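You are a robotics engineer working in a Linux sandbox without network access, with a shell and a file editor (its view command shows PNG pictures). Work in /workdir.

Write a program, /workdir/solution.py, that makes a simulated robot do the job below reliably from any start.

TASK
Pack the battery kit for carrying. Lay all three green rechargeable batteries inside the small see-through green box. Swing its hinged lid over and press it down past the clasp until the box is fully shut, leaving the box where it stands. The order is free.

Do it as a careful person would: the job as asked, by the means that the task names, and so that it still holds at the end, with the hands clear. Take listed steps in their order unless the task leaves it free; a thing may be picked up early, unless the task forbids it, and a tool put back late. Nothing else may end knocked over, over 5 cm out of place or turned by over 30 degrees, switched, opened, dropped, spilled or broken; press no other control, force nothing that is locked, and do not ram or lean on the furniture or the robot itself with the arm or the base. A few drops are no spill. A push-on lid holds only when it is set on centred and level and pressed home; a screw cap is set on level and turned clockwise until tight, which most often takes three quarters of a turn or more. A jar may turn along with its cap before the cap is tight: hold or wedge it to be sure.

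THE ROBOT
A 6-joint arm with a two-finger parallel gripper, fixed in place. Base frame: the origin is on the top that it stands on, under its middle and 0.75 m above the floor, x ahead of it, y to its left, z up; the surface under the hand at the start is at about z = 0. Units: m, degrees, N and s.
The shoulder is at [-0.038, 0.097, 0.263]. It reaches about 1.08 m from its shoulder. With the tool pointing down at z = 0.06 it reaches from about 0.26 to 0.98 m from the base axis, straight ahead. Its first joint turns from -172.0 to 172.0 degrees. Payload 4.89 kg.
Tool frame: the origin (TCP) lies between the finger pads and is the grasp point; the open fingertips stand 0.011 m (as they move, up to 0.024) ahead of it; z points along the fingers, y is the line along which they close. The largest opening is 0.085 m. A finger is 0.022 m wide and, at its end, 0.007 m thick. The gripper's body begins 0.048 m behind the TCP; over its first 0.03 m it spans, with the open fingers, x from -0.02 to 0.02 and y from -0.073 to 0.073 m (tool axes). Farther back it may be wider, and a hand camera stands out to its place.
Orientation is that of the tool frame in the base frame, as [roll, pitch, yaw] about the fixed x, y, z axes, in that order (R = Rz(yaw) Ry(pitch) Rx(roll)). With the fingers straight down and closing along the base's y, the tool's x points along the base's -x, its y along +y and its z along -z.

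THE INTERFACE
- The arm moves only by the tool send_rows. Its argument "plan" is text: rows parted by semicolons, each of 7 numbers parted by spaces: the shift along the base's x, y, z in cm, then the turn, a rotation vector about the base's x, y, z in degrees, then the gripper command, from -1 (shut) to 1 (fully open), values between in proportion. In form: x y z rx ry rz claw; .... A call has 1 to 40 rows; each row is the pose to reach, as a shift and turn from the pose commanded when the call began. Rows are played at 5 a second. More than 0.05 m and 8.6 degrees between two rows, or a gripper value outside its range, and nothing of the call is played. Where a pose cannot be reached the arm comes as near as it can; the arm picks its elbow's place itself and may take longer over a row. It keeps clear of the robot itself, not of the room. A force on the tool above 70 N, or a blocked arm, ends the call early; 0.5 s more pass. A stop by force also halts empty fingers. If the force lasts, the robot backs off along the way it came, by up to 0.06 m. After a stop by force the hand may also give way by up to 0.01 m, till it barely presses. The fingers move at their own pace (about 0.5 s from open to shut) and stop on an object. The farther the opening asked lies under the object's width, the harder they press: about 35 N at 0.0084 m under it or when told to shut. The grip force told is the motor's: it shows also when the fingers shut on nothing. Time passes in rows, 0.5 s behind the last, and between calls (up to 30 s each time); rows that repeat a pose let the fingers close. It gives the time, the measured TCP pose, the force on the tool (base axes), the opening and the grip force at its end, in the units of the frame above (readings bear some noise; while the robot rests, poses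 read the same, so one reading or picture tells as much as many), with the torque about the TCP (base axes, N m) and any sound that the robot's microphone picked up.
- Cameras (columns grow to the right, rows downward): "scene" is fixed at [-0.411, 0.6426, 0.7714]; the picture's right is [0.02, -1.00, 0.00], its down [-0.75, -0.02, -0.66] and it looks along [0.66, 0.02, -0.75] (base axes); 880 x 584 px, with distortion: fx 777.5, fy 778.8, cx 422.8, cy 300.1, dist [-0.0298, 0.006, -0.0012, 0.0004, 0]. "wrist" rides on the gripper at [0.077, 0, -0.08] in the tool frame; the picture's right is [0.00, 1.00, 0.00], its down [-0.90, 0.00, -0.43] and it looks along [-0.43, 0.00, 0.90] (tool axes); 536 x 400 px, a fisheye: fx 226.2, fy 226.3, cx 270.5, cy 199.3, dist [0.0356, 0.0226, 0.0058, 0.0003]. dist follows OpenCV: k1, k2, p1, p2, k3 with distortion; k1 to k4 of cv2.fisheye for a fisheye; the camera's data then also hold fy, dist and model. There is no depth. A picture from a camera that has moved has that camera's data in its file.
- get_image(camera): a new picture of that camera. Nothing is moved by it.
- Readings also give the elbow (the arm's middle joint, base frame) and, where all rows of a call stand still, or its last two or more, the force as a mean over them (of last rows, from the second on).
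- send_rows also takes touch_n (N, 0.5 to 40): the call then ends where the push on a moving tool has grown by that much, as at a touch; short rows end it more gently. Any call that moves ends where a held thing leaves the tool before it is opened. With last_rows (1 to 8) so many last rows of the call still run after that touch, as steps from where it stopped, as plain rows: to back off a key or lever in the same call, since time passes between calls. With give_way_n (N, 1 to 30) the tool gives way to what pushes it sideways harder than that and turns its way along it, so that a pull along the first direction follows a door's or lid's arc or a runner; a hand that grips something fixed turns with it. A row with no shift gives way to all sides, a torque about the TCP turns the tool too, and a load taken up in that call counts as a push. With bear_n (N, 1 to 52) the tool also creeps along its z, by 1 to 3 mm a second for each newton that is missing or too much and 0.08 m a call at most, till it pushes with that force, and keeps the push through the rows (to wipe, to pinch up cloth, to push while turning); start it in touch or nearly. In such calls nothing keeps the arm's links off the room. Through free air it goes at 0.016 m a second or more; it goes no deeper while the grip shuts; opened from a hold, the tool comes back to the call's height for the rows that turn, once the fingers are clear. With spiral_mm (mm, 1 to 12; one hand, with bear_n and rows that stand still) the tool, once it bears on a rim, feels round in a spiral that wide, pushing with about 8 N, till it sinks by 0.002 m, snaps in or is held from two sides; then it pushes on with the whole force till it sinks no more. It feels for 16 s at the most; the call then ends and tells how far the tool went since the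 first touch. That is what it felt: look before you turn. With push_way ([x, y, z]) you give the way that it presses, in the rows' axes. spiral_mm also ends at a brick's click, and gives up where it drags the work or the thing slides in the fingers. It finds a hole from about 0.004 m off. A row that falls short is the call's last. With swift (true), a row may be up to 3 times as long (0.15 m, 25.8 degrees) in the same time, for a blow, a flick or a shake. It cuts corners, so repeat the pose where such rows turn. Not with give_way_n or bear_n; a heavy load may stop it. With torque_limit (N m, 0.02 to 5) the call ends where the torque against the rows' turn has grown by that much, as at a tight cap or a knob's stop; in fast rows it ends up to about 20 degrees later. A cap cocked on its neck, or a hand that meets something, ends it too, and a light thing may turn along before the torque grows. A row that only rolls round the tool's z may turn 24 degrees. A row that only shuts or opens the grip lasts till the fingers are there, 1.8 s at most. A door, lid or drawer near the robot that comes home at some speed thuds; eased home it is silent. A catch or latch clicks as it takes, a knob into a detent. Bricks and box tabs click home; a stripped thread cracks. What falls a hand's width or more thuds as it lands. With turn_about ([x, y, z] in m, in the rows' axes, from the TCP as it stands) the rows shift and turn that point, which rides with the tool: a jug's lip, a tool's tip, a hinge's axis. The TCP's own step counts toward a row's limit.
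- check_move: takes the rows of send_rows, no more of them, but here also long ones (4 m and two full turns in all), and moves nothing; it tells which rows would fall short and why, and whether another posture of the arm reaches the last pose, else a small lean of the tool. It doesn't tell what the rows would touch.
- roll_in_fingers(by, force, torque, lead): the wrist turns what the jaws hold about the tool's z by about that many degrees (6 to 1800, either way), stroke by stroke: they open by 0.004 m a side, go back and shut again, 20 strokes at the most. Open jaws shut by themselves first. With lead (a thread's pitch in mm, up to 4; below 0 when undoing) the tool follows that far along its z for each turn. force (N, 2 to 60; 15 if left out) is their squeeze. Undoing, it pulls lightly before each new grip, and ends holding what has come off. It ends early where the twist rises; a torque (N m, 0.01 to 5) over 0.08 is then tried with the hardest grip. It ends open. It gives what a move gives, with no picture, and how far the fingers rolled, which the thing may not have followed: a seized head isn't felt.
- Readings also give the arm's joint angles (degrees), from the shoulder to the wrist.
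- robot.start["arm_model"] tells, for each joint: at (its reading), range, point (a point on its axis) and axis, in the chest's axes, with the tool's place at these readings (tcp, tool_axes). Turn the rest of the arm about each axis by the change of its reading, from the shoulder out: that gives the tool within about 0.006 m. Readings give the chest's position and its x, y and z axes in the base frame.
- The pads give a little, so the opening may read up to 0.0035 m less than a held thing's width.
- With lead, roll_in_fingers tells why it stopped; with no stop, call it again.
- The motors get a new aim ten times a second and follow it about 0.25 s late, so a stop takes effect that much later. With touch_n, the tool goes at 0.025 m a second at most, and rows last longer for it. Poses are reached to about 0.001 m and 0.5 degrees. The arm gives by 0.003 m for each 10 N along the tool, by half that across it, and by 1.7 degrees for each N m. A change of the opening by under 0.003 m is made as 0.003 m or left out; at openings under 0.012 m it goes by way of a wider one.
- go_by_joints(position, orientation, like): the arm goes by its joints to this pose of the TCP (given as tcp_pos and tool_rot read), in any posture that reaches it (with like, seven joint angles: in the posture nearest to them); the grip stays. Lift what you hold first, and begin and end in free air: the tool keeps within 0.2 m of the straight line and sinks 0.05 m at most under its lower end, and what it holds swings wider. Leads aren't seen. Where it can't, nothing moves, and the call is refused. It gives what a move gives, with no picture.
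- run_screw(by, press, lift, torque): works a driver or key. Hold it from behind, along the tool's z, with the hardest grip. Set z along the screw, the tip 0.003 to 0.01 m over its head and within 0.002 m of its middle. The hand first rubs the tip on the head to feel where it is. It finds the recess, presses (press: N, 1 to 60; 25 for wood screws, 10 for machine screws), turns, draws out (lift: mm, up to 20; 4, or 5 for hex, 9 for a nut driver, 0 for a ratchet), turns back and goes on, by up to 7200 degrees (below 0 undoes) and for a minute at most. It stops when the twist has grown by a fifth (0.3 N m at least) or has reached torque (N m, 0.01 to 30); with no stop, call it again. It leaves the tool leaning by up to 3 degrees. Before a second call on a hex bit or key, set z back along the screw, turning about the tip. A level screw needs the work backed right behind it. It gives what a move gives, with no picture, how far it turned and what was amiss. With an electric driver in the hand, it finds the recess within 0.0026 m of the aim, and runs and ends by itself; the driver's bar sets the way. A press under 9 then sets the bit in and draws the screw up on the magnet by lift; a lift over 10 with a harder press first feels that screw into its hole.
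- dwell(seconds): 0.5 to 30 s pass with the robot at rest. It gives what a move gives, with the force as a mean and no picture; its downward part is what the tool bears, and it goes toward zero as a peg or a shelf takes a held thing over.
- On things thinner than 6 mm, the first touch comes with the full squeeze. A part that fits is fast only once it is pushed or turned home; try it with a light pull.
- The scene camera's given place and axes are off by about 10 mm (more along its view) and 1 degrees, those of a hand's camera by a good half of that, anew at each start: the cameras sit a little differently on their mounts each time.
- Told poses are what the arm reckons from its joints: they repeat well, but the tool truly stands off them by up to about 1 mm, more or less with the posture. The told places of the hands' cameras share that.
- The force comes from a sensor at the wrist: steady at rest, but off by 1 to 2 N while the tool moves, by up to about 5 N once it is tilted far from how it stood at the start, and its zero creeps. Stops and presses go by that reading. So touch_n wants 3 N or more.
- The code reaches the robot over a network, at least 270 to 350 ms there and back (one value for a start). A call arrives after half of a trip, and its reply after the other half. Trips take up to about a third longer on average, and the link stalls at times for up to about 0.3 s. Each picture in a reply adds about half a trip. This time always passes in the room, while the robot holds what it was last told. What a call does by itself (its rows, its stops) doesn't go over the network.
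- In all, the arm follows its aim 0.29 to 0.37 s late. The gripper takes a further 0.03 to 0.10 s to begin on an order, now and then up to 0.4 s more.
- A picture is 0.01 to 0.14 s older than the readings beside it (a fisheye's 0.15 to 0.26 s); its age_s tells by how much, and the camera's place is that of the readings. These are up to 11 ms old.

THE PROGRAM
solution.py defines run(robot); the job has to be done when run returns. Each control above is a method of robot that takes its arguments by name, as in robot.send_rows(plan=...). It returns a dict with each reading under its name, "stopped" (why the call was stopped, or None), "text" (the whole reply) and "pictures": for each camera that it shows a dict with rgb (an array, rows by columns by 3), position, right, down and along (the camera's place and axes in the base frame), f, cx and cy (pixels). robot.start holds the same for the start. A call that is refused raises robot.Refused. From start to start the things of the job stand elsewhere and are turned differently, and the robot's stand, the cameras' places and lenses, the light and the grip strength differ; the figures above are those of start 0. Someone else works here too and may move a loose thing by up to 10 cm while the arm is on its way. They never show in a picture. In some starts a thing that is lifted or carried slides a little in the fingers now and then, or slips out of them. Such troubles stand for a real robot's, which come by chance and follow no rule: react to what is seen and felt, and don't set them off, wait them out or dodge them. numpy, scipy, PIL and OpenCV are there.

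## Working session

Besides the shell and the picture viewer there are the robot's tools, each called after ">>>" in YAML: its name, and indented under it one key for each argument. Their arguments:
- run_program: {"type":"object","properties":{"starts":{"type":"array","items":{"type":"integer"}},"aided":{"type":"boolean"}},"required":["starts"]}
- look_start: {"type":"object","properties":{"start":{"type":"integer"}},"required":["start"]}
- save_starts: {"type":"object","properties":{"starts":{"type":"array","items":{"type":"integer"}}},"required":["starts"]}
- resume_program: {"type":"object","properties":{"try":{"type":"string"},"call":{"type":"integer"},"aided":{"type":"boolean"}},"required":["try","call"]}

Start 0 reads:
t: 0.0
tcp_pos: [0.2659, 0.4007, 0.2898]
tool_rot: [-180.0, -0.1, 180.0]
contact_force: [0.0, 0.0, 0.0]
wrist_torque: [0.0, 0.0, 0.0]
gripper_width: 0.0853
finger_force: 0.0
joint angles: [45.5, -4.0, 0.0, 117.3, 113.2, 90.0, 45.5]
elbow: [0.034, -0.0161, 0.6869]
chest position: [-0.0002, -0.0, 0.263]
chest axes: [[1.0, -0.0002, 0.0], [0.0002, 1.0, 0.0], [0.0, 0.0, 1.0]]
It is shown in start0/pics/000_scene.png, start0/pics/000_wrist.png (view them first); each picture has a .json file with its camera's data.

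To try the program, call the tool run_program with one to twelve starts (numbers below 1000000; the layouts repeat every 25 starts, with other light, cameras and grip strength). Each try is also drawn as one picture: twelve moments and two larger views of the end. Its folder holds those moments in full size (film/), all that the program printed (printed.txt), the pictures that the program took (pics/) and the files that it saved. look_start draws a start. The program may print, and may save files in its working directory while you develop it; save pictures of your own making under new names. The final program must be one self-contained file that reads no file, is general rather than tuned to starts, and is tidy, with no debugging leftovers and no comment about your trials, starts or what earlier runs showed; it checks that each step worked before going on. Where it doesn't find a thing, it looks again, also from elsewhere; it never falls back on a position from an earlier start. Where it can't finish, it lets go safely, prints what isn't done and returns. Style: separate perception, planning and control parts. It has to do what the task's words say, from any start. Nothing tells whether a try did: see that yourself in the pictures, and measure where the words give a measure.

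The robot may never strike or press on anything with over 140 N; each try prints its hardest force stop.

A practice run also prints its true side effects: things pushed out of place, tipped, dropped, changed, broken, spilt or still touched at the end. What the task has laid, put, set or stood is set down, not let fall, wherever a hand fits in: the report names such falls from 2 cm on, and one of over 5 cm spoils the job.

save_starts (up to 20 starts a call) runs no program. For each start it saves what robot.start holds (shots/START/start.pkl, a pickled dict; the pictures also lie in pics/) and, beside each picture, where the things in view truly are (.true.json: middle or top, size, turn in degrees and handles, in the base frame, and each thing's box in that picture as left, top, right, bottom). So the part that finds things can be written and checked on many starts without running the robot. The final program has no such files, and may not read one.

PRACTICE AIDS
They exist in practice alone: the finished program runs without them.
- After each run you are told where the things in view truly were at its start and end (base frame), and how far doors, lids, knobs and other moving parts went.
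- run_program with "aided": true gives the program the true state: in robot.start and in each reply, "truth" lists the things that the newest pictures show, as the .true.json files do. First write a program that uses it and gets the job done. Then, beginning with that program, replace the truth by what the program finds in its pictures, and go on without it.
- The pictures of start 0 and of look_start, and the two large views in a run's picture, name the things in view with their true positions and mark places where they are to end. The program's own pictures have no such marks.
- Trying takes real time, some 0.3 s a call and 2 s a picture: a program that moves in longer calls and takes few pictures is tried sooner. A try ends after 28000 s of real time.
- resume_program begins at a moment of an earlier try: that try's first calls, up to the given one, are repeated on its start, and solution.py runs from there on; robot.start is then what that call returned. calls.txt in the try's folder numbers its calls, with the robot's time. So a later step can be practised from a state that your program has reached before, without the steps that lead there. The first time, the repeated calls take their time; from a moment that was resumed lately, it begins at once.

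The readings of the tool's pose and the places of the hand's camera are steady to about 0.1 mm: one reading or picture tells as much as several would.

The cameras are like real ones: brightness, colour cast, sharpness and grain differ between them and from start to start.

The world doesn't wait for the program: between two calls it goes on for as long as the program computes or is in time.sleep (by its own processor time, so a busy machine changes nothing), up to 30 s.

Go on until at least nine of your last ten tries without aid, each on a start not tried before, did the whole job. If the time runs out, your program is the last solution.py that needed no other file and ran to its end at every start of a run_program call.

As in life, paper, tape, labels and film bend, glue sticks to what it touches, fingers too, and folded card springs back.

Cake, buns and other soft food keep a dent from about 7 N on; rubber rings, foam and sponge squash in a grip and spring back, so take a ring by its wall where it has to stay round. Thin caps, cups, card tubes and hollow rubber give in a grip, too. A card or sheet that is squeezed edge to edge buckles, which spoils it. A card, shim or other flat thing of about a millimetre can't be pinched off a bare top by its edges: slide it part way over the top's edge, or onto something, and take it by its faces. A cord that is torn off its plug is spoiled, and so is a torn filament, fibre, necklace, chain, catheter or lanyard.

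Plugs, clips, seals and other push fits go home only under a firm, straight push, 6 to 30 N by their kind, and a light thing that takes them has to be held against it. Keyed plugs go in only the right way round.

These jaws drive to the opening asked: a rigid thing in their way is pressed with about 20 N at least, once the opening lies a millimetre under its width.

```bash
cd /workdir; ls -laR . | head -50; cat start0/pics/*.json; nproc; free -g; python3 -V; pip list 2>/dev/null
```

```text
.:
total 16
drwxr-xr-x  4 agent agent 4096 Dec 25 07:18 .
drwxr-xr-x 22 root  root  4096 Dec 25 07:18 ..
drwxr-xr-x  2 agent agent 4096 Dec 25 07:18 pics
drwxr-xr-x  3 agent agent 4096 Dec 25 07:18 start0

./pics:
total 8
drwxr-xr-x 2 agent agent 4096 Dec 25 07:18 .
drwxr-xr-x 4 agent agent 4096 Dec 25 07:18 ..

./start0:
total 12
drwxr-xr-x 3 agent agent 4096 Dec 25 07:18 .
drwxr-xr-x 4 agent agent 4096 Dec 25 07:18 ..
drwxr-xr-x 2 agent agent 4096 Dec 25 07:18 pics

./start0/pics:
total 1008
drwxr-xr-x 2 agent agent   4096 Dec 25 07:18 .
drwxr-xr-x 3 agent agent   4096 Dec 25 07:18 ..
-rw-r--r-- 1 agent agent    275 Jan  1  1970 000_scene.json
-rw-r--r-- 1 agent agent 666695 Jan  1  1970 000_scene.png
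-rw-r--r-- 1 agent agent    269 Jan  1  1970 000_wrist.json
-rw-r--r-- 1 agent agent 346340 Jan  1  1970 000_wrist.png
{"position": [-0.411, 0.6426, 0.7714], "right": [0.0236, -0.9997, 0.0], "down": [-0.752, -0.0178, -0.6589], "along": [0.6587, 0.0156, -0.7522], "f": 777.5, "cx": 422.8, "cy": 300.1, "fy": 778.8, "dist": [-0.0298, 0.006, -0.0012, 0.0004, 0], "model": "radial", "age_s": 0.106}{"position": [0.1889, 0.4015, 0.3692], "right": [0.0005, 1.0, 0.0001], "down": [0.903, -0.0005, 0.4297], "along": [0.4297, -0.0002, -0.903], "f": 226.2, "cx": 270.5, "cy": 199.3, "fy": 226.3, "dist": [0.0356, 0.0226, 0.0058, 0.0003], "model": "fisheye", "age_s": 0.257}2
               total        used        free      shared  buff/cache   available
Mem:               3           0           3           0           0           3
Swap:              0           0           0
Python 3.13.15
```

View /workdir/start0/pics/000_scene.png

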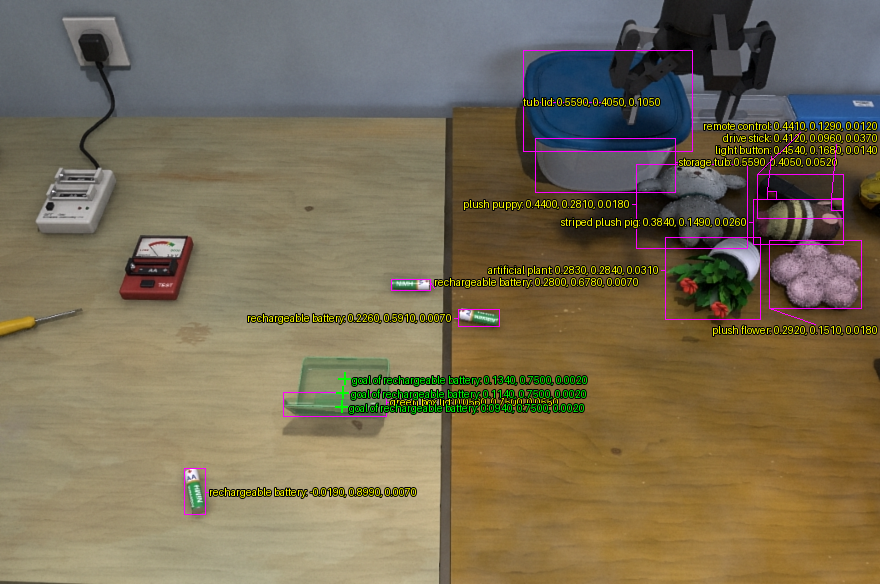

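View /workdir/start0/pics/000_wrist.png

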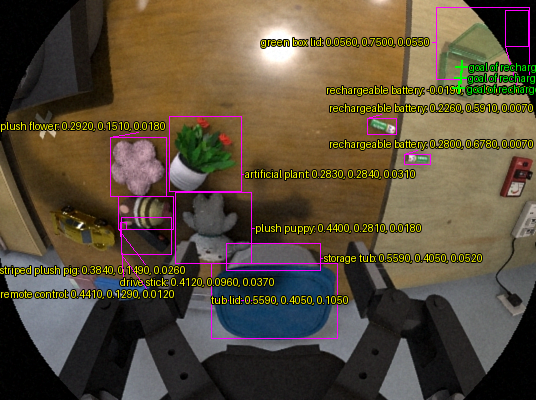

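>>> save_starts:
  starts: [0,1,2,3,4,5,6,7,8,9,10,11,12,13,14,15,16,17,18,19]

```text
shots/0: start.pkl, pics/000_scene.true.json, pics/000_wrist.true.json
shots/1: start.pkl, pics/000_scene.true.json, pics/000_wrist.true.json
shots/2: start.pkl, pics/000_scene.true.json, pics/000_wrist.true.json
shots/3: start.pkl, pics/000_scene.true.json, pics/000_wrist.true.json
shots/4: start.pkl, pics/000_scene.true.json, pics/000_wrist.true.json
shots/5: start.pkl, pics/000_scene.true.json, pics/000_wrist.true.json
shots/6: start.pkl, pics/000_scene.true.json, pics/000_wrist.true.json
shots/7: start.pkl, pics/000_scene.true.json, pics/000_wrist.true.json
shots/8: start.pkl, pics/000_scene.true.json, pics/000_wrist.true.json
shots/9: start.pkl, pics/000_scene.true.json, pics/000_wrist.true.json
shots/10: start.pkl, pics/000_scene.true.json, pics/000_wrist.true.json
shots/11: start.pkl, pics/000_scene.true.json, pics/000_wrist.true.json
shots/12: start.pkl, pics/000_scene.true.json, pics/000_wrist.true.json
shots/13: start.pkl, pics/000_scene.true.json, pics/000_wrist.true.json
shots/14: start.pkl, pics/000_scene.true.json, pics/000_wrist.true.json
shots/15: start.pkl, pics/000_scene.true.json, pics/000_wrist.true.json
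shots/16: start.pkl, pics/000_scene.true.json, pics/000_wrist.true.json
shots/17: start.pkl, pics/000_scene.true.json, pics/000_wrist.true.json
shots/18: start.pkl, pics/000_scene.true.json, pics/000_wrist.true.json
shots/19: start.pkl, pics/000_scene.true.json, pics/000_wrist.true.json
```

```bash
cd /workdir; ls -R shots | head -40; ls pics | head; python3 -c "
import cv2, numpy, scipy; print(cv2.__version__, numpy.__version__, scipy.__version__)
import pkgutil; print([m.name for m in pkgutil.iter_modules() if 'site-packages' in str(m.module_finder)])"
```

```text
shots:
0
1
10
11
12
13
14
15
16
17
18
19
2
3
4
5
6
7
8
9

shots/0:
pics
start.pkl

shots/0/pics:
000_scene.json
000_scene.png
000_scene.true.json
000_wrist.json
000_wrist.png
000_wrist.true.json

shots/1:
pics
start.pkl

shots/1/pics:
000_scene.json
4.12.0 2.3.5 1.16.1
['OpenGL', 'PIL', 'absl', 'etils', 'fsspec', 'glfw', 'importlib_resources', 'mujoco', 'numpy', 'scipy', 'typing_extensions', 'zipp']
```

```bash
cd /workdir; cat shots/0/pics/000_scene.true.json; echo; python3 -c "
import pickle
d=pickle.load(open('shots/0/start.pkl','rb'))
for k,v in d.items():
    if k=='pictures':
        for c,p in v.items(): print(c,{a:(b if a!='rgb' else b.shape) for a,b in p.items()})
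    else: print(k,':',v)
"
```

```text
{"time_s": 0.0, "things": [{"name": "rechargeable battery", "centre": [0.28, 0.678, 0.007], "size": [0.05, 0.014, 0.014], "yaw": -91.0, "tilt": 0, "foot_top_z": [0.0, 0.014], "box": [391, 279, 430, 290]}, {"name": "green box", "top": [0.114, 0.75, 0.002], "size": [0.095, 0.064], "yaw": 90.0}, {"name": "rechargeable battery", "centre": [0.226, 0.591, 0.007], "size": [0.05, 0.014, 0.014], "yaw": 77.0, "tilt": 0, "foot_top_z": [0.0, 0.014], "box": [458, 309, 499, 326]}, {"name": "rechargeable battery", "centre": [-0.019, 0.899, 0.007], "size": [0.05, 0.014, 0.014], "yaw": 23.0, "tilt": 0, "foot_top_z": [0.0, 0.014], "box": [184, 468, 205, 514]}, {"name": "green box lid", "centre": [0.056, 0.75, 0.055], "handles": [[0.045, 0.75, 0.089]], "moves": "turns", "axis": [0.0, -1.0, 0.0], "pivot": [0.078, 0.75, 0.022], "now": 115.0, "shut_open": [0.0, 115.0], "box": [283, 392, 386, 416]}, {"name": "artificial plant", "centre": [0.283, 0.284, 0.031], "size": [0.114, 0.075, 0.114], "yaw": -129.0, "tilt": 88, "foot_top_z": [-0.023, 0.084], "box": [665, 237, 760, 319]}, {"name": "plush puppy", "centre": [0.44, 0.281, 0.018], "corners": [[0.488, 0.316, 0.027], [0.364, 0.312, 0.011], [0.362, 0.26, 0.01], [0.484, 0.239, 0.026]], "top_z": 0.044, "box": [636, 164, 747, 248]}, {"name": "tub lid", "centre": [0.559, 0.405, 0.105], "size": [0.233, 0.233, 0.011], "yaw": -90.0, "tilt": 0, "foot_top_z": [0.099, 0.11], "box": [523, 50, 692, 151]}, {"name": "plush flower", "centre": [0.292, 0.151, 0.018], "corners": [[0.35, 0.145, 0.019], [0.301, 0.206, 0.019], [0.244, 0.132, 0.018], [0.296, 0.098, 0.015]], "top_z": 0.036, "box": [769, 240, 861, 308]}, {"name": "striped plush pig", "centre": [0.384, 0.149, 0.026], "corners": [[0.409, 0.182, 0.026], [0.379, 0.204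, 0.017], [0.36, 0.112, 0.027], [0.39, 0.1, 0.035]], "top_z": 0.053, "box": [753, 199, 843, 244]}, {"name": "storage tub", "centre": [0.559, 0.405, 0.052], "size": [0.217, 0.217, 0.104], "yaw": -90.0, "tilt": 0, "foot_top_z": [0.0, 0.104], "box": [535, 138, 675, 192]}, {"name": "light button", "centre": [0.454, 0.168, 0.014], "moves": "slides", "axis": [0.69, -0.72, 0.0], "now": -0.0, "shut_open": [0.0, 0.003], "box": [767, 191, 776, 199]}, {"name": "drive stick", "centre": [0.412, 0.096, 0.037], "moves": "turns", "axis": [0.69, -0.72, 0.0], "pivot": [0.412, 0.096, 0.021], "now": -0.0, "shut_open": [0.0, 25.0], "box": [831, 198, 842, 210]}, {"name": "remote control", "centre": [0.441, 0.129, 0.012], "size": [0.12, 0.032, 0.023], "yaw": -136.0, "tilt": 0, "foot_top_z": [0.0, 0.023], "box": [757, 174, 843, 218]}]}
stopped : None
text : t: 0.0
tcp_pos: [0.2659, 0.4007, 0.2898]
tool_rot: [-180.0, -0.1, 180.0]
contact_force: [0.0, 0.0, 0.0]
wrist_torque: [0.0, 0.0, 0.0]
gripper_width: 0.0853
finger_force: 0.0
joint angles: [45.5, -4.0, 0.0, 117.3, 113.2, 90.0, 45.5]
elbow: [0.034, -0.0161, 0.6869]
chest position: [-0.0002, -0.0, 0.263]
chest axes: [[1.0, -0.0002, 0.0], [0.0002, 1.0, 0.0], [0.0, 0.0, 1.0]]
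t : 0.0
tcp_pos : [0.2659, 0.4007, 0.2898]
tool_rot : [-180.0, -0.1, 180.0]
contact_force : [0.0, 0.0, 0.0]
wrist_torque : [0.0, 0.0, 0.0]
gripper_width : 0.0853
finger_force : 0.0
joint angles : [45.5, -4.0, 0.0, 117.3, 113.2, 90.0, 45.5]
elbow : [0.034, -0.0161, 0.6869]
chest position : [-0.0002, -0.0, 0.263]
chest axes : [[1.0, -0.0002, 0.0], [0.0002, 1.0, 0.0], [0.0, 0.0, 1.0]]
scene {'position': array([-0.411 ,  0.6426,  0.7714]), 'right': array([ 0.0236, -0.9997,  0.    ]), 'down': array([-0.752 , -0.0178, -0.6589]), 'along': array([ 0.6587,  0.0156, -0.7522]), 'f': 777.5, 'cx': 422.8, 'cy': 300.1, 'fy': 778.8, 'dist': array([-0.0298,  0.006 , -0.0012,  0.0004,  0.    ]), 'model': 'radial', 'age_s': 0.106, 'rgb': (584, 880, 3)}
wrist {'position': array([0.1889, 0.4015, 0.3692]), 'right': array([5.e-04, 1.e+00, 1.e-04]), 'down': array([ 9.030e-01, -5.000e-04,  4.297e-01]), 'along': array([ 4.297e-01, -2.000e-04, -9.030e-01]), 'f': 226.2, 'cx': 270.5, 'cy': 199.3, 'fy': 226.3, 'dist': array([0.0356, 0.0226, 0.0058, 0.0003]), 'model': 'fisheye', 'age_s': 0.257, 'rgb': (400, 536, 3)}
arm_model : {'at': [45.52, -4.01, 0.0, 117.3, 113.22, 89.97, 45.5], 'range': [[-170.0, 170.0], [-95.0, 112.0], [0.0, 0.0], [2.0, 164.0], [-66.0, 273.0], [-170.0, 170.0], [-175.0, 175.0]], 'point': [[0.06, 0.0, 0.0], [-0.0385, 0.0967, 0.0], [-0.0385, 0.0967, 0.0], [0.0342, -0.0163, 0.424], [0.2864, 0.2406, 0.269], [0.1958, 0.3296, 0.269], [0.2657, 0.4009, 0.1689]], 'axis': [[0.0, 0.0, 1.0], [-0.7135, 0.7006, 0.0], [0.0, 0.0, 0.0], [-0.7135, 0.7006, 0.0], [0.7135, -0.7006, 0.0], [-0.7006, -0.7135, 0.0013], [-0.0013, -0.0005, -1.0]], 'slides': [False, False, False, False, False, False, False], 'tcp': [0.2656, 0.4008, 0.0268], 'tool_axes': [[-1.0, -0.0004, 0.0013], [-0.0004, 1.0, -0.0005], [-0.0013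, -0.0005, -1.0]]}
```

>>> save_starts:
  starts: [20,21,22,23,24,25,26,27,28,29,30,31,32,33,34,35,36,37,38,39]

```text
shots/20: start.pkl, pics/000_scene.true.json, pics/000_wrist.true.json
shots/21: start.pkl, pics/000_scene.true.json, pics/000_wrist.true.json
shots/22: start.pkl, pics/000_scene.true.json, pics/000_wrist.true.json
shots/23: start.pkl, pics/000_scene.true.json, pics/000_wrist.true.json
shots/24: start.pkl, pics/000_scene.true.json, pics/000_wrist.true.json
shots/25: start.pkl, pics/000_scene.true.json, pics/000_wrist.true.json
shots/26: start.pkl, pics/000_scene.true.json, pics/000_wrist.true.json
shots/27: start.pkl, pics/000_scene.true.json, pics/000_wrist.true.json
shots/28: start.pkl, pics/000_scene.true.json, pics/000_wrist.true.json
shots/29: start.pkl, pics/000_scene.true.json, pics/000_wrist.true.json
shots/30: start.pkl, pics/000_scene.true.json, pics/000_wrist.true.json
shots/31: start.pkl, pics/000_scene.true.json, pics/000_wrist.true.json
shots/32: start.pkl, pics/000_scene.true.json, pics/000_wrist.true.json
shots/33: start.pkl, pics/000_scene.true.json, pics/000_wrist.true.json
shots/34: start.pkl, pics/000_scene.true.json, pics/000_wrist.true.json
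shots/35: start.pkl, pics/000_scene.true.json, pics/000_wrist.true.json
shots/36: start.pkl, pics/000_scene.true.json, pics/000_wrist.true.json
shots/37: start.pkl, pics/000_scene.true.json, pics/000_wrist.true.json
shots/38: start.pkl, pics/000_scene.true.json, pics/000_wrist.true.json
shots/39: start.pkl, pics/000_scene.true.json, pics/000_wrist.true.json
```

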